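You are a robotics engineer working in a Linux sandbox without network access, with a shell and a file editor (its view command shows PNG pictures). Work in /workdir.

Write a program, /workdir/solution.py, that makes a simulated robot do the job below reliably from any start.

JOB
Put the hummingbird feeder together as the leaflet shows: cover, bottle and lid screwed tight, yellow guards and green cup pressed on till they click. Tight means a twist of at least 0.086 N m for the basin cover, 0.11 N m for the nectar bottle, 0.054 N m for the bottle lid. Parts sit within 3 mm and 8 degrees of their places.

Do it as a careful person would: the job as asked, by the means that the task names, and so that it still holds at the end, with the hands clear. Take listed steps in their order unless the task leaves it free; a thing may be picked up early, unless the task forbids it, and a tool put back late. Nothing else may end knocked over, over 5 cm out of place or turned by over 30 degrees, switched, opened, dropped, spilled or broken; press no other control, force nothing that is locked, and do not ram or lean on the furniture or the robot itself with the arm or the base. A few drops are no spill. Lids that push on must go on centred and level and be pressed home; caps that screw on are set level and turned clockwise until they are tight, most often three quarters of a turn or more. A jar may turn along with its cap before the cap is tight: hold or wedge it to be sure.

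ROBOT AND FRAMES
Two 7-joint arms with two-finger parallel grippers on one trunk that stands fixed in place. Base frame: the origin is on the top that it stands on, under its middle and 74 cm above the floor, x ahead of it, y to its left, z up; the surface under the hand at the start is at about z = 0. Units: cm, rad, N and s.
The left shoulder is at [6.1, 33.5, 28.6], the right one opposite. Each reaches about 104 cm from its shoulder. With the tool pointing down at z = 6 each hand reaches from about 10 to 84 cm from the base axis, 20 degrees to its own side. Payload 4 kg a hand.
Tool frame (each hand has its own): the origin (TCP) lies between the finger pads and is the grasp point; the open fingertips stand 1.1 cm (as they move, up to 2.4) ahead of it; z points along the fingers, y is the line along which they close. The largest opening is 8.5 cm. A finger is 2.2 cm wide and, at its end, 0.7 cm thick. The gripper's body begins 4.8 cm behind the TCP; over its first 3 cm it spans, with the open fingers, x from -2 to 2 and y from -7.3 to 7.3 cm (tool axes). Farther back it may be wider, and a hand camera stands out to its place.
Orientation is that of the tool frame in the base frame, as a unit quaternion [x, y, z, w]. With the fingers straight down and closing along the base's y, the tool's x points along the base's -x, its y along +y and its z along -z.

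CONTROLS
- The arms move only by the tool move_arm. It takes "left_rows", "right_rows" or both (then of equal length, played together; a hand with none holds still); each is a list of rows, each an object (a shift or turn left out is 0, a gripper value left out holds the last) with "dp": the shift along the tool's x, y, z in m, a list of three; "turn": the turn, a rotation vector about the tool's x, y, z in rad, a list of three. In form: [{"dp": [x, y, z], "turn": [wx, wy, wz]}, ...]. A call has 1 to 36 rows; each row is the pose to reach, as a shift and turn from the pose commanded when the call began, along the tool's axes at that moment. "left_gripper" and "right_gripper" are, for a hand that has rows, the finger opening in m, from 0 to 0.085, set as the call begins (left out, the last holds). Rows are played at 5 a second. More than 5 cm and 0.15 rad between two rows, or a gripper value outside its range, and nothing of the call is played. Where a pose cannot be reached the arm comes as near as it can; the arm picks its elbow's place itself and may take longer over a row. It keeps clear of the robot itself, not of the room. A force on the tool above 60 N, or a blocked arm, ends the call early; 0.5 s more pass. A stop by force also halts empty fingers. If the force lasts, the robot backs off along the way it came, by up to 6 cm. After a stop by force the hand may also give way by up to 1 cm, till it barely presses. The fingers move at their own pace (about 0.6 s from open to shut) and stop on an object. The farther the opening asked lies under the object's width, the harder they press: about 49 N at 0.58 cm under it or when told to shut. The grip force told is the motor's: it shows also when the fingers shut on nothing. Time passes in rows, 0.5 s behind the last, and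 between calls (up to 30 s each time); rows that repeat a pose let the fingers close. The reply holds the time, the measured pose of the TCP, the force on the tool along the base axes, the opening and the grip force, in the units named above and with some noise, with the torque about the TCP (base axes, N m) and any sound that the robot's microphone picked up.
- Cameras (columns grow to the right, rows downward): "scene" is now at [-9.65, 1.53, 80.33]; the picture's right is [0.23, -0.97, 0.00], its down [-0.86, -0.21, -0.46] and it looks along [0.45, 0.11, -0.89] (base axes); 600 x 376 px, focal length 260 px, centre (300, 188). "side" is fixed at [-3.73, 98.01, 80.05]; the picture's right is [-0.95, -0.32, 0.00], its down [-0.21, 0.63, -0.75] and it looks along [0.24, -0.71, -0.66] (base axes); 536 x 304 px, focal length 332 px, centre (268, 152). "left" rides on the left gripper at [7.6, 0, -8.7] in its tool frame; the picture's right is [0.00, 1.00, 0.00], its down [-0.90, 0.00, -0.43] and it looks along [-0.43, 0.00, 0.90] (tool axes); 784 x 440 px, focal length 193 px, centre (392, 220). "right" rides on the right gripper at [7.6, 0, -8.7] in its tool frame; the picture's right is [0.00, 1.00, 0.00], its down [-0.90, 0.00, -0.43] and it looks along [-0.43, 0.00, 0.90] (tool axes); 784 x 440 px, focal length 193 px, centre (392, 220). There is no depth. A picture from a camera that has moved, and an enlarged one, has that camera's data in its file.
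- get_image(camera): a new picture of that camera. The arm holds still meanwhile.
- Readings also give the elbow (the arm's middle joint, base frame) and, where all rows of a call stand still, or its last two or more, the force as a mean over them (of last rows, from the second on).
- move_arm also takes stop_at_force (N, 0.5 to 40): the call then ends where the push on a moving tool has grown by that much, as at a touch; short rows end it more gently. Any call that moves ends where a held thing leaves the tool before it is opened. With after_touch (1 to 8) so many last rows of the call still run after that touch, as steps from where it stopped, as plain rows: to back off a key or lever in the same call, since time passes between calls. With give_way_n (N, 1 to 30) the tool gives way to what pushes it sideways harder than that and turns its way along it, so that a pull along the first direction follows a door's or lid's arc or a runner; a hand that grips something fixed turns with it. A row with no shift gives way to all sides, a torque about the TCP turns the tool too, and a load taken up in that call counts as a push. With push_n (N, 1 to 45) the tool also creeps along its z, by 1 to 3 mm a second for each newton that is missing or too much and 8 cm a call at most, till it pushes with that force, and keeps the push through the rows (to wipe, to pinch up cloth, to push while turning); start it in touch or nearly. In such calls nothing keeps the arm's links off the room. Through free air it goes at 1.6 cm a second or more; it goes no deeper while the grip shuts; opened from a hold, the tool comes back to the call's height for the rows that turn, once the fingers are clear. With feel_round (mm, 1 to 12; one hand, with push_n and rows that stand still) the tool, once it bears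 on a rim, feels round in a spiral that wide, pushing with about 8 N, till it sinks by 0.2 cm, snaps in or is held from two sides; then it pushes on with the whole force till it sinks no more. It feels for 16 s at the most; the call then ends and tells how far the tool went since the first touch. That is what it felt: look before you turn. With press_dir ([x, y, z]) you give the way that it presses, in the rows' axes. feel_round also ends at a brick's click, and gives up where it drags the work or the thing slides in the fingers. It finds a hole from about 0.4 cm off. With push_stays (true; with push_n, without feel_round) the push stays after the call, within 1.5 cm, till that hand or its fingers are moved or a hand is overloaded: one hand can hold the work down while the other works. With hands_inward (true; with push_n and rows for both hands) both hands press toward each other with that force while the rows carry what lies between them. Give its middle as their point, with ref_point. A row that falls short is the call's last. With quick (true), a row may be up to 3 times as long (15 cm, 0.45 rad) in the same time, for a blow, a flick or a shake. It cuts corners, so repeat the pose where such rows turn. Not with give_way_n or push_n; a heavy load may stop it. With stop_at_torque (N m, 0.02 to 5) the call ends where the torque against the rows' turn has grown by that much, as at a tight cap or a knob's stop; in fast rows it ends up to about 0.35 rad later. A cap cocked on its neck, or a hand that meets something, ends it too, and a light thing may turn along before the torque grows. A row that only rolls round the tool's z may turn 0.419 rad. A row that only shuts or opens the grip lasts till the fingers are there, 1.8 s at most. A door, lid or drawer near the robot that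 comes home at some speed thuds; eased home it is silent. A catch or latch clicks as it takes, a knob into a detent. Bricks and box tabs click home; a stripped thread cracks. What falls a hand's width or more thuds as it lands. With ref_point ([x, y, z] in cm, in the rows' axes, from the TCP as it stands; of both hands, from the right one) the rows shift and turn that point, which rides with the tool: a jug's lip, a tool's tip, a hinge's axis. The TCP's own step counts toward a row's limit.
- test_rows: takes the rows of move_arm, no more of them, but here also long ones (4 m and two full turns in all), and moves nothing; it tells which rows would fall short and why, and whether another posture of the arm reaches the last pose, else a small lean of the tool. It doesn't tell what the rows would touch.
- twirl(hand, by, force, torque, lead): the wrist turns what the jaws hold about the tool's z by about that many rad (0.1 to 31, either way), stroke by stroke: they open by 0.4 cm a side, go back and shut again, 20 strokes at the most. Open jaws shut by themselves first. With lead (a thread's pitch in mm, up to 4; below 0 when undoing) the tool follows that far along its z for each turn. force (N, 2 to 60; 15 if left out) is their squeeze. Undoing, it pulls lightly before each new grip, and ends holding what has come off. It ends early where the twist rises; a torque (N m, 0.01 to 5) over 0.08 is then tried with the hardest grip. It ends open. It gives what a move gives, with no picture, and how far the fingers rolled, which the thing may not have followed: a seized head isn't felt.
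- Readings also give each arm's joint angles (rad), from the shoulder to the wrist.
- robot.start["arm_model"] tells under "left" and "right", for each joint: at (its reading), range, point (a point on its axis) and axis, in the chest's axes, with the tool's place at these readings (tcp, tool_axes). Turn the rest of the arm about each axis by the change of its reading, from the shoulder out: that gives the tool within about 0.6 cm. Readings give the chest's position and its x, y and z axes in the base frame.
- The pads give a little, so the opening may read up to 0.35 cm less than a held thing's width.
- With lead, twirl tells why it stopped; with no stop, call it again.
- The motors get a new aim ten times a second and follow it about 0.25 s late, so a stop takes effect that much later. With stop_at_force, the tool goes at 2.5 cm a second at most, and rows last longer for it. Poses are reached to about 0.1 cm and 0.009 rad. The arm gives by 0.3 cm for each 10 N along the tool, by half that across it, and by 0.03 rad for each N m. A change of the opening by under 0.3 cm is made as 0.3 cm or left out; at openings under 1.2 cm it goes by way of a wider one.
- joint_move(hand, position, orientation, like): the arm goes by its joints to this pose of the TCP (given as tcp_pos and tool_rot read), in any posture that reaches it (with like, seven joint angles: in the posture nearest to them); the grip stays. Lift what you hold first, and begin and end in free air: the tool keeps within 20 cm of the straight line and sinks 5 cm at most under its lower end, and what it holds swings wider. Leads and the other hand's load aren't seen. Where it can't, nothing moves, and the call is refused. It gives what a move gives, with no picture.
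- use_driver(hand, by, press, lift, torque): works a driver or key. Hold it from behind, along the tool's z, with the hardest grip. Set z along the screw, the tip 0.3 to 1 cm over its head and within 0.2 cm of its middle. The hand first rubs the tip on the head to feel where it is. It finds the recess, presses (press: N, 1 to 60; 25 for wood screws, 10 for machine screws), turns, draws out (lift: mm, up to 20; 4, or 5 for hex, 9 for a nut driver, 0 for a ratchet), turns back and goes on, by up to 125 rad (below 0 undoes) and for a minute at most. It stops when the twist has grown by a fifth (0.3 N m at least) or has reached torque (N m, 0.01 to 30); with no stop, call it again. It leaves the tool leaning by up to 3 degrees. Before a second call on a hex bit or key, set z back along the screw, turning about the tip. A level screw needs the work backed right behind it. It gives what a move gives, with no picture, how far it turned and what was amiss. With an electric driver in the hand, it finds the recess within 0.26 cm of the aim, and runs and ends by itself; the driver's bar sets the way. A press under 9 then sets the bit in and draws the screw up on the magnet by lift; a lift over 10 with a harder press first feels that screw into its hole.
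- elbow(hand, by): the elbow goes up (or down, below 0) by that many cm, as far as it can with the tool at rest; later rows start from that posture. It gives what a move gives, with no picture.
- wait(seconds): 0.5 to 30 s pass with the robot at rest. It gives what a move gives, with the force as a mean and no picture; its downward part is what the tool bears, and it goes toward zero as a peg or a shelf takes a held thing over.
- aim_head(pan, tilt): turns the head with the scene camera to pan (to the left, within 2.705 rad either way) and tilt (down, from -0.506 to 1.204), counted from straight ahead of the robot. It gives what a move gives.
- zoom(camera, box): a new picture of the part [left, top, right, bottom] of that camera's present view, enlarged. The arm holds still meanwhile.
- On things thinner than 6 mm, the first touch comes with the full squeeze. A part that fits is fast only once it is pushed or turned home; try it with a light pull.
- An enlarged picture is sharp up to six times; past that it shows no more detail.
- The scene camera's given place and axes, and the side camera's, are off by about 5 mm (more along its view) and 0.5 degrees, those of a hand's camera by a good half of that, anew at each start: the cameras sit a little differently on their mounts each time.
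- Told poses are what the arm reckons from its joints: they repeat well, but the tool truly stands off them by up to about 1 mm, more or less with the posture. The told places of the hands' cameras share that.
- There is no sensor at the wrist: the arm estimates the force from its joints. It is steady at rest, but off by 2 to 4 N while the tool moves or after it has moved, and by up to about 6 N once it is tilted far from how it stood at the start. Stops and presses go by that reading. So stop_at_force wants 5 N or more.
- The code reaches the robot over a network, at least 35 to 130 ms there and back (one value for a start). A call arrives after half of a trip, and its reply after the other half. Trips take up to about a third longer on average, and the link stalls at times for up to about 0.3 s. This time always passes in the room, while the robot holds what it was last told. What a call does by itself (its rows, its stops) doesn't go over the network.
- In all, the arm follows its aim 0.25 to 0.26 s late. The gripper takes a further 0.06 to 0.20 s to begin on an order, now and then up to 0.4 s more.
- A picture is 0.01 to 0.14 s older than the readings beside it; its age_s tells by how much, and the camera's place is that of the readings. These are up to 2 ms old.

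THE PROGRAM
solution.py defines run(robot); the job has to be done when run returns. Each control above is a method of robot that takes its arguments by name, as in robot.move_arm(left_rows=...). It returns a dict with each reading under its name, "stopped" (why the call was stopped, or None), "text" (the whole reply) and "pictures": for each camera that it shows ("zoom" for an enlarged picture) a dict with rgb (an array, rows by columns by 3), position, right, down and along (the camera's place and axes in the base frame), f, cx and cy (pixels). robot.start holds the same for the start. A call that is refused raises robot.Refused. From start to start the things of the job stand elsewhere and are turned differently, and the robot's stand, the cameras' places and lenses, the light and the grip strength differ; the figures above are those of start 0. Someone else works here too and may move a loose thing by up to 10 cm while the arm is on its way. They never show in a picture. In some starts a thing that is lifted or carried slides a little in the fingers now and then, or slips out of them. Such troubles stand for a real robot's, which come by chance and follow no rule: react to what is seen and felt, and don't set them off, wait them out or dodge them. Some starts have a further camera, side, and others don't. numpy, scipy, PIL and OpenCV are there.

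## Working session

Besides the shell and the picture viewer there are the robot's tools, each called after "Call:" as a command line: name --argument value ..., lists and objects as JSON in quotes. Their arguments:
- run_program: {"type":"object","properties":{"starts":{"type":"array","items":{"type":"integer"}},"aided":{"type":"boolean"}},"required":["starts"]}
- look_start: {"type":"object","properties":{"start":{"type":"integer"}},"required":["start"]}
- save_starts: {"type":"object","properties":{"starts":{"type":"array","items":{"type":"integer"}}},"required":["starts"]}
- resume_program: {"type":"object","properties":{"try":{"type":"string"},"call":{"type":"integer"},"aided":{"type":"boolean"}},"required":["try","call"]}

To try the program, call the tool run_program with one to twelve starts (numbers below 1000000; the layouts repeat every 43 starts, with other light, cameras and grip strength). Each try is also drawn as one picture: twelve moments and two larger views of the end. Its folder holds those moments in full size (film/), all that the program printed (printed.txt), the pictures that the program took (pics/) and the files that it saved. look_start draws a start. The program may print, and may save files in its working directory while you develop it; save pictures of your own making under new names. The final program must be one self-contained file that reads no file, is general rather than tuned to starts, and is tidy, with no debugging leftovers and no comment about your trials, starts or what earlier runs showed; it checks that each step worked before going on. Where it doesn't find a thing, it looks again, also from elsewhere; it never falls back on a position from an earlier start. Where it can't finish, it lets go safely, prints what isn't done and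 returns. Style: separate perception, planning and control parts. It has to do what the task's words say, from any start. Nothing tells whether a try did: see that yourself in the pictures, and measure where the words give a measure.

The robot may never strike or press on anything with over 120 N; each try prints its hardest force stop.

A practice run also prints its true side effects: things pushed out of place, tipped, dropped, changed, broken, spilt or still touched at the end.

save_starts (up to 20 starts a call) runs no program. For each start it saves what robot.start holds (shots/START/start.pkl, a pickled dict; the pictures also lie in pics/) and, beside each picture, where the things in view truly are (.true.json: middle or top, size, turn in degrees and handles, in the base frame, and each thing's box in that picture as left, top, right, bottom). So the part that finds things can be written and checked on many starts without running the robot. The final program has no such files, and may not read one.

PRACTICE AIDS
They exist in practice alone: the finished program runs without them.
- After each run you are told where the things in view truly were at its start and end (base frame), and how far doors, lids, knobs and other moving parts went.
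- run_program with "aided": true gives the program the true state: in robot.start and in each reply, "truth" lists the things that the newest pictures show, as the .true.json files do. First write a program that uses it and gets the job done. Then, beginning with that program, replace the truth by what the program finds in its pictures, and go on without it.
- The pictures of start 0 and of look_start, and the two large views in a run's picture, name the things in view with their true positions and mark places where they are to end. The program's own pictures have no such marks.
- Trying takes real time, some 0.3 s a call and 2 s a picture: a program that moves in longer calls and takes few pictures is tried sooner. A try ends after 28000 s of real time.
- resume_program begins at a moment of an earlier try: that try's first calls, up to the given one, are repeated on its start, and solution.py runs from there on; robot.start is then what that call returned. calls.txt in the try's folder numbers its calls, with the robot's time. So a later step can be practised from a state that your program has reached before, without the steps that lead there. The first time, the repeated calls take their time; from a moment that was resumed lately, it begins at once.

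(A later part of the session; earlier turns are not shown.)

```bash
cd /workdir && cat src/45_planner.py
```

```text
# ======================================================================================
# Planning: grasps, places and routes
# ======================================================================================

# The trunk as capsules: foot, plate, pole and head.
TRUNK = [((0, 0, 0), (0, 0, 2), 5.0), ((-9, 0, 9.5), (4.5, 0, 9.5), 3.6), ((0, 0, 11), (-10, 0, 78), 1.8),
         ((-10, 0, 80), (-10, 0, 81), 8.0)]
# Joint angles, signs aside, with which an arm stands folded above its base, and its turn inward.
PARK = np.array([0.0, 0.05, 0.0, 0.4, 0.0, 1.95, 0.0])
PARK_TURN = {"left": 0.0, "right": 0.75}
SWIVELS = (0.0, -0.6, 0.6)
LEANS = np.radians([0, 15, -15, 30, -30, 45, -45, 55, -55, 65, -65])


@dataclass
class Move:
    """A way to take a thing. The grasp is the tool's pose in the thing's frame; goal is the
    pose in which to set it down, or None if it can go straight onto the feeder."""
    hand: str
    grasp: np.ndarray
    cost: float
    goal: np.ndarray = None


@dataclass
class Fitting:
    """How a part goes onto the feeder; heights are those of its underside.

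    rim: where it first meets the feeder. landing: how low it gets once it has found its way.
    aside: how far it is held back so that the camera sees past it.
    feel: how widely it may feel round for its way, in mm. thread: the turn that screws it home.
    """
    rim: float
    landing: float
    aside: float
    feel: float = 0.0
    thread: float = 0.0
    clicks: bool = False


FITTINGS = {
    RING: Fitting(3.45, 1.6, 7.0),
    COVER: Fitting(3.45, 2.97, 9.0, feel=3, thread=2 * np.pi),
    FLOWER: Fitting(5.4, 3.8, 2.2, feel=4),
    GUARD: Fitting(5.4, 4.7, 1.5, feel=2, clicks=True),
    SEAL: Fitting(5.5, 3.8, 4.0),
    BOTTLE: Fitting(5.5, 5.0, 12.0, feel=2, thread=4 * np.pi),
    LID: Fitting(16.7, 16.1, 6.0, thread=2 * np.pi),
    MOAT: Fitting(18.2, 17.3, 6.0, clicks=True),
}
LOOK_GAP = 1.5


def over_seat(seat, grasp, yaw):
    """The upright tool pose that has the held thing's origin at the seat."""
    tool = pointing_down(seat, yaw)
    return tool @ shift(*-inverse(grasp)[:3, 3])


def opening_for(kind):
    """The opening with which the fingers pass over a part."""
    return 4.9 if kind is SEAL else kind.grip[2] + float(np.clip(0.3 * kind.grip[2], 0.85, 1.4))


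def grasp_pose(point, floor, width, yaw, lean):
    """The tool pose whose pads hold the point and stay above the floor."""
    height, sine, cosine = point[2] - floor, abs(np.sin(lean)), np.cos(lean)
    aside = min(PAD_HALF_WIDTH, (height + 0.4 * sine) / (sine + cosine)) if lean else PAD_HALF_WIDTH
    depth = min((height - (aside - 0.2) * sine) / cosine, 1.9)
    pose = pointing_down(point, yaw, lean)
    return pose @ shift(x=-np.sign(lean) * (PAD_HALF_WIDTH - aside), z=depth - tip_reach(width))


def grasps(thing, scene):
    """All ways to hold a thing, as tool poses."""
    kind = thing.kind
    radius, height, width, floor = kind.grip
    if not thing.upright:
        stations = (9.7, 8.2, 6.3) if kind is BOTTLE else (min(height, kind.height / 2),)
        yaws = azimuth(thing.pose[:3, 2]) + np.array([0, np.pi])
        holds = [(thing.place + s * thing.pose[:3, 2], yaw) for s in stations for yaw in yaws]
        floor = 0.15
    else:
        yaws = np.arange(24) * np.pi / 12
        if kind is FLOWER:
            yaws = yaws[::4]
        elif kind is RING:
            yaws = yaws[np.abs(wrap(yaws, np.pi / 2)) > 0.4]
        yaws = yaws + yaw_of(thing.pose)
        if kind is SEAL and thing.place[2] > 1 and scene.loose(BLOCK):
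            yaws = yaw_of(scene.loose(BLOCK)[0].pose) + np.array([-0.5, 0.5]) * np.pi
        holds = [(thing.place + height * UP + radius * heading(yaw + side * np.pi / 2), yaw)
                 for yaw in yaws for side in ((-1, 1) if radius else (1,))]
        floor = max(thing.place[2] + floor, 0.1)
    return np.array([grasp_pose(point, floor, width, yaw, lean) for point, yaw in holds for lean in LEANS])


def lean_of(tools):
    return np.arccos(np.clip(-tools[..., 2, 2], -1, 1))


def backed_off(tools, rise):
    """Tool poses raised along the way by which they are approached."""
    way = UP - tools[..., :3, 2]
    raised = tools.copy()
    raised[..., :3, 3] += rise * way / way[..., 2:]
    return raised


def hover_height(thing):
    """How far above its grasp the hand waits for a last look at a thing."""
    return 6.0 if thing.upright else 7.0


class Planner:
    """Chooses among poses by reach and by room. It reads the arms' postures but moves nothing."""

    def __init__(self, scene, arms):
        self.scene, self.arms = scene, arms
        self.parked = {hand: arms[hand].kinematics.capsules(self.park_posture(hand)) for hand in HANDS}

    def park_posture(self, hand):
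        return self.arms[hand].kinematics.signs * (PARK + np.eye(7)[0] * PARK_TURN[hand])

    def gaps(self, hand, q, opening, load=None, target=None):
        """For each posture, the least room around the arm and how far it leaves the known area.

        load: points of what the hand holds, in the tool frame.
        target: the thing that it takes or sets down, so that fingers and load may be on the table.
        """
        kinematics = self.arms[hand].kinematics
        tools, joints, _ = kinematics.forward(q)
        front = finger_spheres(opening)
        if load is not None:
            front = np.vstack([front, np.pad(load, ((0, 0), (0, 1)))])
        local = np.vstack([front, hand_spheres(opening)])
        along = np.linspace(0, 1, 6)[:, None]
        links = [joints[:, None, a] * (1 - along) + joints[:, None, b] * along for a, b in ((1, 3), (3, 5))]
        centres = np.concatenate([apply(tools, local[:, :3]), links[0][:, 2:], links[1][:, 1:]], axis=1)
        radii = np.append(local[:, 3], np.full(9, LINK_RADIUS))
        is_front = np.arange(len(radii)) < len(front)

        room = self.scene.leaflet_distance(centres) - 1.5
        for a, b, radius in TRUNK + self.parked[HANDS[hand == "left"]]:
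            room = np.minimum(room, segment_distance(centres, np.array(a), np.array(b)) - radius - 0.8)
        base = segment_distance(centres[:, :len(local)], kinematics.shoulder * (1, 1, 0), kinematics.shoulder + 8 * UP)
        room[:, :len(local)] = np.minimum(room[:, :len(local)], base - LINK_RADIUS - 0.8)
        on_table = is_front & (centres[..., 2] - radii > -0.15) & (target is not None)
        room = np.minimum(room, np.where(on_table, np.inf, centres[..., 2]))
        for thing in self.scene.obstacles():
            near = norm(centres - thing.middle) - radii < thing.kind.radius + thing.kind.height / 2 + 4
            near &= ~(is_front & (thing is target or target is not None and {thing.kind, target.kind} == {SEAL, BLOCK}))
            room[near] = np.minimum(room[near], thing.distance(centres[near]))
        return (room - radii).min(axis=1), (self.scene.outside(centres) + radii).max(axis=1)

    def assess(self, hand, stages, opening, load=None, target=None, least=0.15):
        """Postures and costs for candidates that each pass through several tool poses.

        stages: stacks of poses, one for each stage; the postures are those of the first.
        """
        kinematics = self.arms[hand].kinematics
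        postures, costs = np.zeros((len(stages[0]), 7)), np.full(len(stages[0]), np.inf)
        for swivel in SWIVELS:
            wrist = stages[0][:, :3, 3] - kinematics.hand * stages[0][:, :3, 2] - kinematics.shoulder
            chosen = np.flatnonzero((costs > 3 * abs(swivel)) & (np.abs(norm(wrist) - 48) < 27))
            if not len(chosen):
                continue
            q, first, cost = kinematics.seed(stages[0][chosen], swivel), None, np.zeros(len(chosen))
            for poses in stages:
                q, reached = kinematics.refine(q, poses[chosen])
                room, outside = self.gaps(hand, q, opening, load, target)
                slack = kinematics.slack(q)
                strain = (0.8 * np.maximum(2.5 - room, 0) + 0.4 * np.maximum(outside - 5, 0)
                          + 5 * np.maximum(0.3 - slack, 0) + 4 * np.maximum(0.35 - np.abs(q[:, 5]), 0))
                cost = np.maximum(cost, np.where(reached & (slack > 0.07) & (room > least), strain, np.inf))
                first = q if first is None else first
            better = cost + 3 * abs(swivel) < costs[chosen]
            postures[chosen[better]], costs[chosen[better]] = first[better], cost[better] + 3 * abs(swivel)
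        return postures, costs

    def effort(self, hand, postures):
        """A small cost for how far the joints have to go."""
        return 0.35 * np.abs(postures - self.arms[hand].joints).max(axis=-1)

    def takes(self, thing, hands, upright_tool=False):
        """The feasible ways to take a thing, best first."""
        tools = grasps(thing, self.scene)
        if upright_tool:
            tools = tools[lean_of(tools) < 0.01]
        moves = []
        for hand in hands:
            stages = [backed_off(tools, share * hover_height(thing)) for share in (1, 0.4, 0)]
            postures, costs = self.assess(hand, stages, opening_for(thing.kind), target=thing)
            costs += self.effort(hand, postures) + 1.5 * lean_of(tools)
            moves += [Move(hand, inverse(thing.pose) @ tools[i], costs[i]) for i in np.flatnonzero(np.isfinite(costs))]
        return sorted(moves, key=lambda move: move.cost)

    def floor_room(self, spots, ignored):
        """The distance from spots on the table to the nearest thing, and to the nearest fixture."""
        things = [t.floor_distance(spots) for t in self.scene.obstacles() if t not in ignored]
        fixtures = [norm((spots - s)[:, :2]) - LINK_RADIUS for s in self.scene.shoulders]
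        fixtures += [norm(spots) - 7.5, self.scene.leaflet_distance(spots)]
        return np.min(things, axis=0), np.min(fixtures, axis=0)

    def spots(self, inset):
        cells = np.arange(-100, 100, 2.0)
        spots = np.stack([*np.meshgrid(cells, cells), np.zeros((len(cells),) * 2)], -1).reshape(-1, 3)
        return spots[self.scene.outside(spots) < -inset]

    def reach(self, hand, spots):
        return norm((spots - self.arms[hand].kinematics.shoulder)[..., :2])

    def sites(self, basin):
        """Places at which to build the feeder, best first."""
        spots = np.vstack([basin.place * (1, 1, 0), self.spots(5)])
        moved = np.arange(len(spots)) > 0
        room, fixed_room = self.floor_room(spots, [basin] + self.scene.loose(RING))
        works = {hand: np.abs(self.reach(hand, spots) - 46.5) < 16.5 for hand in HANDS}
        cost = 1.5 * moved + 0.8 * np.maximum(12 - room, 0) + 0.4 * np.maximum(15 - fixed_room, 0)
        cost += 0.01 * norm(spots - basin.place)
        for thing in self.scene.things:
            if thing.kind not in (BASIN, BLOCK, BOTTLE, MOAT):
                handy = np.any([works[hand] & (abs(self.reach(hand, thing.place) - 48) < 22 + thing.kind.grip[0])
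                                for hand in HANDS], axis=0)
                cost += (3.0 if thing.kind is SEAL else 1.0) * ~handy
        fits = (room > 9.3) & (fixed_room > 11.5) & (works["left"] | works["right"])
        fits &= ~moved | (self.floor_room(spots, [basin])[0] > 8)
        return spots[fits][np.argsort(cost[fits])]

    @property
    def site_hands(self):
        """The hands that can work on the feeder."""
        if not self.scene.mounted:
            return HANDS
        off = {hand: abs(self.reach(hand, self.scene.site) - 46.5) for hand in HANDS}
        return [hand for hand in HANDS if off[hand] <= max(18, min(off.values()))]

    def clear_basin(self, basin):
        """A move that brings the basin to a better site, or None."""
        takes = self.takes(basin, HANDS, upright_tool=True)
        for site in self.sites(basin)[:25]:
            if norm((site - basin.place)[:2]) < 1:
                break
            moves = [move for hand in HANDS for take in [take for take in takes if take.hand == hand][:2]
                     for move in self.set_downs(basin, take, np.eye(4), site[None])]
            if moves:
                return min(moves, key=lambda move: move.cost)
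        return None

    def set_downs(self, thing, move, attitude, spots=None, most=300):
        """Moves that set a thing down in an attitude, turned any way, at handy spots; best first."""
        kind, kinematics = thing.kind, self.arms[move.hand].kinematics
        lying = tilt_of(attitude) > 0.3
        spot_costs = 0.0
        if spots is None:
            extent = np.hypot(kind.radius, kind.height / 2) if lying else kind.radius
            spots = self.spots(extent)
            room = np.minimum(*self.floor_room(spots, [thing])) - extent
            if lying:
                handy = np.min([np.abs(self.reach(hand, spots) - 48) for hand in HANDS], axis=0) - 8
            else:
                handy = np.min([np.abs(self.reach(hand, spots) - 47) for hand in self.site_hands], axis=0) - 17
            spot_costs = 0.6 * np.maximum(6 - room, 0) + np.maximum(handy, 0) + 0.02 * norm(spots - thing.middle)
            spots, spot_costs = spots[room > 1.2], spot_costs[room > 1.2]
        centred = shift(*-(attitude[:3, 2] * kind.height / 2 + attitude[:3, 3]) * (1, 1, 0)) @ attitude
        goals = np.array([turn(z=yaw) @ centred for yaw in np.arange(12) * np.pi / 6])[None].repeat(len(spots), 0)
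        goals[..., :3, 3] += spots[:, None]
        costs = (np.zeros((12, len(spots))) + spot_costs).T.ravel()
        goals = goals.reshape(-1, 4, 4)
        tools = goals @ move.grasp
        wrist = tools[:, :3, 3] - kinematics.hand * tools[:, :3, 2]
        usable = (self.reach(move.hand, wrist) > 24) & (norm(wrist - kinematics.shoulder) < 70)
        usable = np.flatnonzero(usable & (self.scene.outside(wrist) < 8))
        chosen = usable[np.argsort(costs[usable], kind="stable")[:2 * most]]
        chosen = chosen[::max(1, len(chosen) // most)]
        if not len(chosen):
            return []
        stages = [backed_off(tools[chosen], rise) for rise in (5, 0)]
        _, strain = self.assess(move.hand, stages, opening_for(kind), target=thing)
        total = move.cost + strain + costs[chosen] + 1.5 * lean_of(tools[chosen])
        return [Move(move.hand, move.grasp, total[i], goals[chosen[i]])
                for i in np.argsort(total) if np.isfinite(total[i])]

    def shifts(self, thing, stand_up):
        """Moves that stand a thing up, or that set it down elsewhere as it lies; best first."""
        takes = self.takes(thing, HANDS)
        attitude = np.eye(4) if stand_up or thing.upright else thing.pose
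        if stand_up:
            takes = sorted((move for move in takes if lean_of(move.grasp) < np.radians(76)),
                           key=lambda move: move.cost + 3 * lean_of(move.grasp) - 0.4 * move.grasp[2, 3])
        moves = []
        for hand in HANDS:
            for move in [move for move in takes if move.hand == hand][:3]:
                moves += self.set_downs(thing, move, attitude)[:1 if stand_up else 4]
        return sorted(moves, key=lambda move: move.cost + stand_up * (2 * lean_of(move.grasp) - 0.4 * move.grasp[2, 3]))

    def next_move(self, thing, depth=3):
        """The first move of the shortest chain that ends with the thing upright under an upright
        tool of a hand that works at the site, or None."""
        for steps in range(depth):
            move = self.chain(thing, steps)
            if move:
                return move
        return None

    def chain(self, thing, steps):
        if not steps:
            return next(iter(self.takes(thing, self.site_hands, upright_tool=True)), None) if thing.upright else None
        now = thing.pose
        for move in self.shifts(thing, stand_up=not thing.upright and steps == 1)[:6]:
            thing.pose = move.goal
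            leads_on = self.chain(thing, steps - 1)
            thing.pose = now
            if leads_on:
                return move
        return None

    def posture_for(self, hand, pose, opening, load=None):
        """The best posture for a tool pose, or None."""
        postures, costs = self.assess(hand, [pose[None]], opening, load, least=-0.3)
        return postures[0] if np.isfinite(costs[0]) else None

    def viewpoint(self, place):
        """The hand and the tool's pose from which a camera best looks down on a place."""
        poses = np.array([pointing_down(place + rise * UP, yaw) @ shift(x=-6) for rise in (10, 18, 28)
                          for yaw in np.arange(12) * np.pi / 6])
        best = []
        for hand in HANDS:
            postures, costs = self.assess(hand, [poses], FULL_OPENING)
            costs += self.effort(hand, postures) + 0.1 * poses[:, 2, 3]
            best.append((costs.min(), hand, poses[np.argmin(costs)]))
        return min(best, key=lambda choice: choice[0])[1:]

    def delivery(self, hand, thing, grasp, seats, fitting, opening):
        """The tool's pose with the thing over one of the seats, at the table's level, or None."""
        kind, kinematics = thing.kind, self.arms[hand].kinematics
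        middle = self.scene.site
        tools, extra = [], []
        for seat in seats:
            yaws = np.arange(24) * np.pi / 12
            if kind.count > 1:
                yaws = azimuth(middle - seat) + np.array([0, -0.3, 0.3, np.pi, np.pi - 0.3, np.pi + 0.3])
            elif kind is SEAL:
                yaws = azimuth(self.scene.ports()[0] - middle) + (np.arange(4) + 0.5) * np.pi / 2
            tools += [over_seat(seat, grasp, yaw) for yaw in yaws]
            extra += [0.6 * (1 - heading(yaw) @ unit((middle - seat) * (1, 1, 0))) * (kind.count > 1) for yaw in yaws]
        tools = np.array(tools)
        above = shift(z=fitting.rim + LOOK_GAP) @ tools
        stages = [above @ shift(x=-fitting.aside), above]
        postures, costs = self.assess(hand, stages, opening, apply(inverse(grasp), kind.surface))
        seated, reached = kinematics.refine(postures, shift(z=kind.seat) @ tools)
        costs += np.where(reached & (kinematics.slack(seated) > 0.07), 0, np.inf) + extra + self.effort(hand, postures)
        if fitting.thread:
            costs += 1.5 * np.maximum(3.8 - kinematics.roll_room(seated, 1), 0)
            costs += 1.5 * np.maximum(0.8 - kinematics.roll_room(seated, -1), 0)
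        return tools[np.argmin(costs)] if np.isfinite(costs.min()) else None

    def route(self, hand, goal, opening, load=None):
        """Postures by which an arm gets from where it is to the goal posture, or None."""
        kinematics, start = self.arms[hand].kinematics, self.arms[hand].joints
        ends = np.array([start, goal])
        room, outside = self.gaps(hand, ends, opening, load)
        tools = kinematics.forward(ends)[0]
        inward = unit((kinematics.shoulder - tools[:, :3, 3]) * (1, 1, 0))
        options = [[]]
        for rise, back in ((3, 0), (7, 0), (13, 0), (22, 0), (7, 10), (15, 10), (25, 15), (35, 10)):
            raised = tools.copy()
            raised[:, :3, 3] += rise * UP + back * inward
            vias, reached = kinematics.refine(ends, raised, rounds=8)
            vias = list(vias[reached & (kinematics.slack(vias) > 0.03)])
            options += [[via] for via in vias] + [vias] * (len(vias) == 2)
        park = self.park_posture(hand)
        options += [vias[:1] + [np.append(start[0], park[1:]), np.append(goal[0], park[1:])] + vias[1:]
                    for vias in options if len(vias) == 2]
        best, best_cost = None, np.inf
        for number, vias in enumerate(options):
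            if 0.15 * number > best_cost:
                break
            corners = [start, *vias, goal]
            path = np.vstack([np.linspace(a, b, 3 + int(np.abs(b - a).max() / 0.04))
                              for a, b in zip(corners, corners[1:])])
            path_room, path_outside = self.gaps(hand, path, opening, load)
            from_ends = np.abs(path[:, None] - ends).max(axis=2)
            needed = np.minimum(2.0, (room - 0.25 + 4 * from_ends).min(axis=1))
            cost = 0.15 * number + max(path_outside.max() - max(outside.max(), 6), 0)
            if np.all(path_room > needed) and cost < best_cost:
                best, best_cost = corners[1:], cost
        return best
```

```bash
cd /workdir && cat src/50_control.py src/55_handler.py
```

```text
# ======================================================================================
# Control: the link to the robot, the arms and the cameras
# ======================================================================================

class Trouble(Exception):
    """A step did not work out."""


class Link:
    """Calls the robot, and keeps its latest readings and a count of the clicks that it heard."""

    def __init__(self, robot):
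        self.robot, self.readings = robot, dict(robot.start)
        self.clicks = 0

    def call(self, control, **arguments):
        try:
            reply = getattr(self.robot, control)(**arguments)
        except self.robot.Refused as refusal:
            raise Trouble(f"{control} was refused: {refusal}") from refusal
        self.readings.update(reply)
        self.clicks += any(line.startswith("heard") and ("snap" in line or "click" in line)
                           for line in reply["text"].splitlines())
        return reply


class Arm:
    """The motions of one arm."""

    def __init__(self, link, hand):
        self.link, self.hand = link, hand
        self.kinematics = Kinematics(link.readings["arm_model"][hand], shift(*link.readings["chest position"]))

    def reading(self, name):
        return np.array(self.link.readings[f"{self.hand}_{name}"], float)

    @property
    def pose(self):
        pose = shift(*self.reading("tcp_pos"))
        pose[:3, :3] = Rotation.from_quat(self.reading("tool_rot")).as_matrix()
        return pose

    @property
    def joints(self):
        return self.reading("joint angles")

    @property
    def opening(self):
        return float(self.reading("grip_width"))

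    def step_to(self, pose):
        """The shift and the turn from the tool to a pose, along the tool's axes."""
        way = inverse(self.pose) @ pose
        return np.append(way[:3, 3], rotation_vector(way))

    def play(self, steps, opening=None, **options):
        """Plays rows of (shift, turn) and tells whether they were stopped."""
        options[f"{self.hand}_rows"] = [{"dp": (step[:3] / 100).tolist(), "turn": step[3:].tolist()} for step in steps]
        if opening is not None:
            options[f"{self.hand}_gripper"] = float(np.clip(opening, 0, FULL_OPENING)) / 100
        return bool(self.link.call("move_arm", **options)["stopped"])

    def stay(self, rows, **options):
        return self.play(np.zeros((rows, 6)), **options)

    def glide(self, pose, pace=2.5, **options):
        """Goes straight to a pose, by about pace a row."""
        step = self.step_to(pose)
        rows = min(36, 1 + int(max(norm(step[:3]) / pace, norm(step[3:]) / 0.13)))
        return self.play(np.outer(np.arange(1, rows + 1) / rows, step), **options)

    def feel_to(self, pose, pace=0.4, force=8.0):
        """Goes straight toward a pose until it touches something, and tells how far it fell short.
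        The force reading is coarse, so a touch counts only if it repeats."""
        short = np.inf
        for _ in range(4):
            stopped = self.glide(pose, pace, stop_at_force=force)
            before, short = short, norm(self.step_to(pose)[:3])
            if not stopped or before - short < 0.15:
                break
        return short

    def settle(self, pose, lead, tolerance=0.035):
        """Brings the point at lead ahead of the TCP finely into place. The joints stick a little,
        so each correction comes with a dwindling wobble."""
        self.glide(pose, 1.0)
        for attempt in range(8):
            step = self.step_to(pose)
            if norm((step[:3] + np.cross(step[3:], lead * UP))[:2]) < tolerance:
                return
            self.play([step / 2 + np.append(0.06 * (4 - i) * heading(2.1 * i + attempt), np.zeros(3)) for i in range(5)])

    def roll(self, angle, pace, pause=0, **options):
        rows = 1 + int(abs(angle) / pace)
        angles = np.append(np.zeros(pause), np.arange(1, rows + 1) / rows * angle)
        return self.play(np.outer(angles, np.eye(6)[5]), **options)

    def swing(self, posture, pose=None):
        """Goes by the joints to a posture, or to a pose near it; in halves if the robot finds no way."""
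        target = self.kinematics.forward(posture)[0][0] if pose is None else pose
        try:
            self.link.call("joint_move", hand=self.hand, position=target[:3, 3].tolist(), like=posture.tolist(),
                           orientation=Rotation.from_matrix(target[:3, :3]).as_quat().tolist())
        except Trouble:
            if np.abs(posture - self.joints).max() < 0.4:
                raise
            self.swing((self.joints + posture) / 2)
            self.swing(posture, pose)

    def grip(self, opening):
        if abs(opening - self.opening) > 0.3:
            self.stay(2 + int(abs(opening - self.opening) / 1.5), opening=opening)

    def ease_off(self):
        self.stay(3, push_n=3)


class Eyes:
    """Takes pictures, and makes views of them in which the robot and the leaflet are in the way."""

    def __init__(self, link, arms, scene):
        self.link, self.arms, self.scene = link, arms, scene
        pictures = link.readings["pictures"]
        self.sizes = {camera: np.array(picture["rgb"].shape[1::-1]) for camera, picture in pictures.items()}
        self.lenses = {hand: View(pictures[hand]).moved(inverse(arms[hand].pose)) for hand in HANDS}
        self.mounts = {}

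    def zoom(self, camera, low, high):
        frame = [int(value) for value in (*low, *high)]
        return self.link.call("zoom", camera=camera, box=frame)["pictures"]["zoom"]

    def zoom_on(self, hand, points):
        """A picture from a hand that frames some points, given in the tool frame."""
        size, pixels = self.sizes[hand], self.lenses[hand].project(points)
        low = np.clip(pixels.min(axis=0), 0, size - 60)
        return self.zoom(hand, low, np.clip(pixels.max(axis=0), low + 60, size))

    def calibrate(self, hand):
        """Learns from its view of the open fingers where on the hand the camera really sits."""
        arm = self.arms[hand]
        if hand in self.mounts:
            return
        opening = arm.opening
        arm.grip(FULL_OPENING)
        view = View(self.zoom_on(hand, np.vstack(pad_linings(FULL_OPENING + 1.5)) * (2, 1, 1)))
        offset = fit_pads(view, arm.pose, arm.opening)
        if offset is not None:
            self.mounts[hand] = apply(inverse(arm.pose), view.place)[0] - offset
        arm.grip(opening)

    def view_of(self, camera, picture):
        view, robot = View(picture), list(TRUNK[:3])
        for hand, arm in self.arms.items():
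            robot += arm.kinematics.capsules(arm.joints)[:1 if hand == camera else None]
            if hand == camera:
                view.place = apply(arm.pose, self.mounts.get(hand, self.lenses[hand].place))[0]
                view.hide(gripper_pieces(arm.opening), arm.pose, 0.003 if hand in self.mounts else 0.03)
        view.hide([capsule_piece(*capsule) for capsule in robot])
        self.scene.hide_leaflet(view)
        return view

    def look(self, hand, middle, radius, height=3.0):
        """A close view of an upright cylinder of space."""
        space = lathe((radius, 0), (radius, height), at=middle, sides=12)
        return self.view_of(hand, self.zoom_on(hand, apply(inverse(self.arms[hand].pose), space)))

    def panorama(self, camera):
        """All that a camera sees, at twice its usual sharpness."""
        half = self.sizes[camera] // 2
        tiles = [[self.zoom(camera, half * (x, y), half * (x + 1, y + 1)) for x in (0, 1)] for y in (0, 1)]
        rgb = np.vstack([np.hstack([tile["rgb"] for tile in row]) for row in tiles])
        return self.view_of(camera, {**tiles[0][0], "rgb": rgb})


# ======================================================================================
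# Control: finding, taking, carrying and setting down
# ======================================================================================

TABLE_REACH = 112.0
HEAD_AIMS = ((0.25, 1.1), (0.75, 0.95), (-0.3, 0.95))


class Handler:
    """Moves things about, one hand at a time; the other arm stays parked."""

    def __init__(self, link):
        self.link = link
        self.arms = {hand: Arm(link, hand) for hand in HANDS}
        self.scene = Scene([arm.kinematics.shoulder for arm in self.arms.values()])
        self.eyes = Eyes(link, self.arms, self.scene)
        self.planner = Planner(self.scene, self.arms)
        self.arm = self.arms[HANDS[0]]
        self.grasp, self.width = None, None

    @property
    def load(self):
        return apply(inverse(self.grasp), self.scene.held.kind.surface) if self.scene.held else None

    def follow(self, arm, posture, pose=None):
        route = self.planner.route(arm.hand, posture, arm.opening, self.load)
        if route is None:
            raise Trouble(f"the {arm.hand} arm has no clear way")
        for via in route[:-1]:
            arm.swing(via)
        arm.swing(posture, pose)

    def park(self, *hands):
        for hand in hands:
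            posture = self.planner.park_posture(hand)
            if np.abs(self.arms[hand].joints - posture).max() > 0.3:
                self.follow(self.arms[hand], posture)

    def use(self, hand):
        self.park(*[other for other in HANDS if other != hand])
        self.arm = self.arms[hand]

    def travel(self, pose):
        arm = self.arm
        step = arm.step_to(pose)
        if norm(step[:3]) < 2.5 and norm(step[3:]) < 0.3:
            arm.glide(pose)
        else:
            posture = self.planner.posture_for(arm.hand, pose, arm.opening, self.load)
            if posture is None:
                raise Trouble(f"the {arm.hand} arm has no room at its goal")
            self.follow(arm, posture, pose)
        self.check_hold()
        if norm(arm.step_to(pose)[:3]) > 1:
            raise Trouble(f"the {arm.hand} arm was held up")

    def outlooks(self):
        """Views of the table from one place after another."""
        self.park(*HANDS)
        for number, (pan, tilt) in enumerate(HEAD_AIMS):
            self.link.call("aim_head", pan=pan, tilt=tilt)
            yield self.eyes.panorama("scene")
            if not number:
                yield from (self.eyes.panorama(camera) for camera in self.eyes.sizes if camera != "scene")
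        for hand in HANDS:
            for bearing in np.radians([-70, -35, 0, 35, 70]):
                place = self.arms[hand].kinematics.shoulder * (1, 1, 0) + 36 * heading(bearing) + 32 * UP
                pose = pointing_down(place, bearing)
                if self.scene.outside(place) < 0 and self.planner.posture_for(hand, pose, FULL_OPENING) is not None:
                    self.use(hand)
                    self.travel(pose)
                    yield self.eyes.panorama(hand)

    def search(self):
        """Looks for the leaflet and for the parts whose places aren't known."""
        scene = self.scene
        for view in self.outlooks():
            if scene.leaflet is None:
                scene.leaflet = find_leaflet(view, TABLE_REACH)
                scene.hide_leaflet(view)
            scene.seek(view.without(scene.mounted, 0.015), np.zeros(3), TABLE_REACH, [], margin=1.8)
            if not scene.mounted:
                scene.outline_area()
            if scene.leaflet is not None and not scene.missing():
                break

    def confirm(self, thing):
        """Looks at a thing from where the hand is, and around it if it has gone."""
        for radius in (thing.kind.radius + thing.kind.height / 2 + 6, 25):
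            view = self.eyes.look(self.arm.hand, thing.middle * (1, 1, 0), radius)
            if thing in self.scene.update(view, thing.middle, radius, thing):
                return
        self.scene.things.remove(thing)
        raise Trouble(f"the {thing.kind.name} is not where it was")

    def visit(self, thing):
        """Takes a close look at a thing."""
        hand, pose = self.planner.viewpoint(thing.middle)
        self.use(hand)
        self.travel(pose)
        self.eyes.calibrate(hand)
        self.confirm(thing)

    def take(self, thing, choose):
        """Takes a thing by the move that choose plans, and returns that move."""
        seen = False
        for _ in range(7):
            move = choose()
            if move is None:
                return None
            self.use(move.hand)
            hover = backed_off(thing.pose @ move.grasp, hover_height(thing))
            step = self.arm.step_to(hover)
            if seen and norm(step[:3]) < 2.2 and norm(step[3:]) < 0.3:
                self.close_on(thing, move.grasp)
                return move
            self.arm.grip(opening_for(thing.kind))
            self.travel(hover)
            self.eyes.calibrate(move.hand)
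            self.confirm(thing)
            seen = True
        raise Trouble(f"the {thing.kind.name} doesn't stay in place")

    def close_on(self, thing, grasp):
        arm, kind, tool = self.arm, thing.kind, thing.pose @ grasp
        hover = backed_off(tool, hover_height(thing))
        arm.glide(hover)
        arm.feel_to(backed_off(tool, 1.6), 0.5, 12)
        if arm.feel_to(tool, 0.4, 10) > 0.35:
            arm.glide(hover)
            raise Trouble(f"the fingers met something on the way to the {kind.name}")
        self.squeeze(kind)
        if abs(arm.opening - kind.grip[2]) > 0.35:
            arm.grip(opening_for(kind))
            arm.glide(hover)
            raise Trouble(f"the fingers missed the {kind.name}")
        across = 0.0 if kind.grip[0] else (inverse(arm.pose) @ thing.pose @ shift(z=kind.grip[1]))[1, 3]
        self.grasp = inverse(thing.pose) @ arm.pose @ shift(y=across)
        self.scene.held, self.width = thing, arm.opening
        arm.glide(hover, 1.2)
        self.check_hold()

    def squeeze(self, kind):
        """Shuts the fingers as hard as they go, or just enough on the soft seal."""
        self.arm.stay(6, opening=kind.grip[2] - (0.0 if kind is SEAL else 0.9))

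    def check_hold(self):
        thing = self.scene.held
        if thing:
            thing.pose = self.arm.pose @ inverse(self.grasp)
            if self.arm.opening < self.width - 0.35:
                self.lose()

    def lose(self):
        thing, self.scene.held = self.scene.held, None
        self.scene.things.remove(thing)
        self.arm.grip(opening_for(thing.kind))
        self.scene.update(self.eyes.look(self.arm.hand, thing.middle * (1, 1, 0), 25), thing.middle, 25)
        raise Trouble(f"the {thing.kind.name} slipped out of the fingers")

    def check_grasp(self, view):
        """Refits the held thing between the fingers; tells whether it shows there."""
        thing, tool = self.scene.held, self.arm.pose
        found = fit_held(view, thing.kind, tool, self.grasp, self.arm.opening)
        if found.score > FAIR_SCORE:
            thing.pose, self.grasp = found.pose, inverse(found.pose) @ tool
        return found.score > FAIR_SCORE

    def let_go(self, rise):
        """Opens the fingers and draws them off the held thing."""
        thing, self.scene.held = self.scene.held, None
        thing.pose = self.arm.pose @ inverse(self.grasp)
        self.arm.grip(4.5 if thing.kind is SEAL else opening_for(thing.kind))
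        self.arm.glide(backed_off(self.arm.pose, rise), 1.2)

    def set_down(self, goal):
        """Sets the held thing down on the table in the goal pose."""
        arm, thing = self.arm, self.scene.held
        self.travel(backed_off(goal @ self.grasp, 5))
        view = self.eyes.look(arm.hand, goal[:3, 3], thing.kind.radius + 9, thing.kind.height + 5)
        self.check_grasp(view)
        self.scene.update(view, goal[:3, 3], 14)
        tool = goal @ self.grasp
        arm.glide(shift(z=4) @ tool)
        if arm.feel_to(shift(z=-0.2) @ tool) > 1.2:
            arm.glide(shift(z=5) @ tool)
            raise Trouble(f"something is in the way of the {thing.kind.name}")
        self.let_go(hover_height(thing) + 1)
        thing.pose = goal
        self.confirm(thing)

    def put_away(self):
        """Sets down what the hand still holds, at a free spot."""
        thing = self.scene.held
        attitude = np.eye(4) if thing.upright else shift(z=thing.kind.rests[0][1] - thing.place[2]) @ thing.pose
        moves = self.planner.set_downs(thing, Move(self.arm.hand, self.grasp, 0.0), attitude)
        if not moves:
            raise Trouble(f"there is no room to put the {thing.kind.name} down")
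        self.set_down(moves[0].goal)

    def fetch(self, thing):
        """Gets a thing upright into a hand that works on the feeder."""
        for _ in range(6):
            move = self.take(thing, lambda: self.planner.next_move(thing))
            if move is None:
                break
            if move.goal is None:
                return
            self.set_down(move.goal)
        raise Trouble(f"the {thing.kind.name} can't be brought to the feeder")
```

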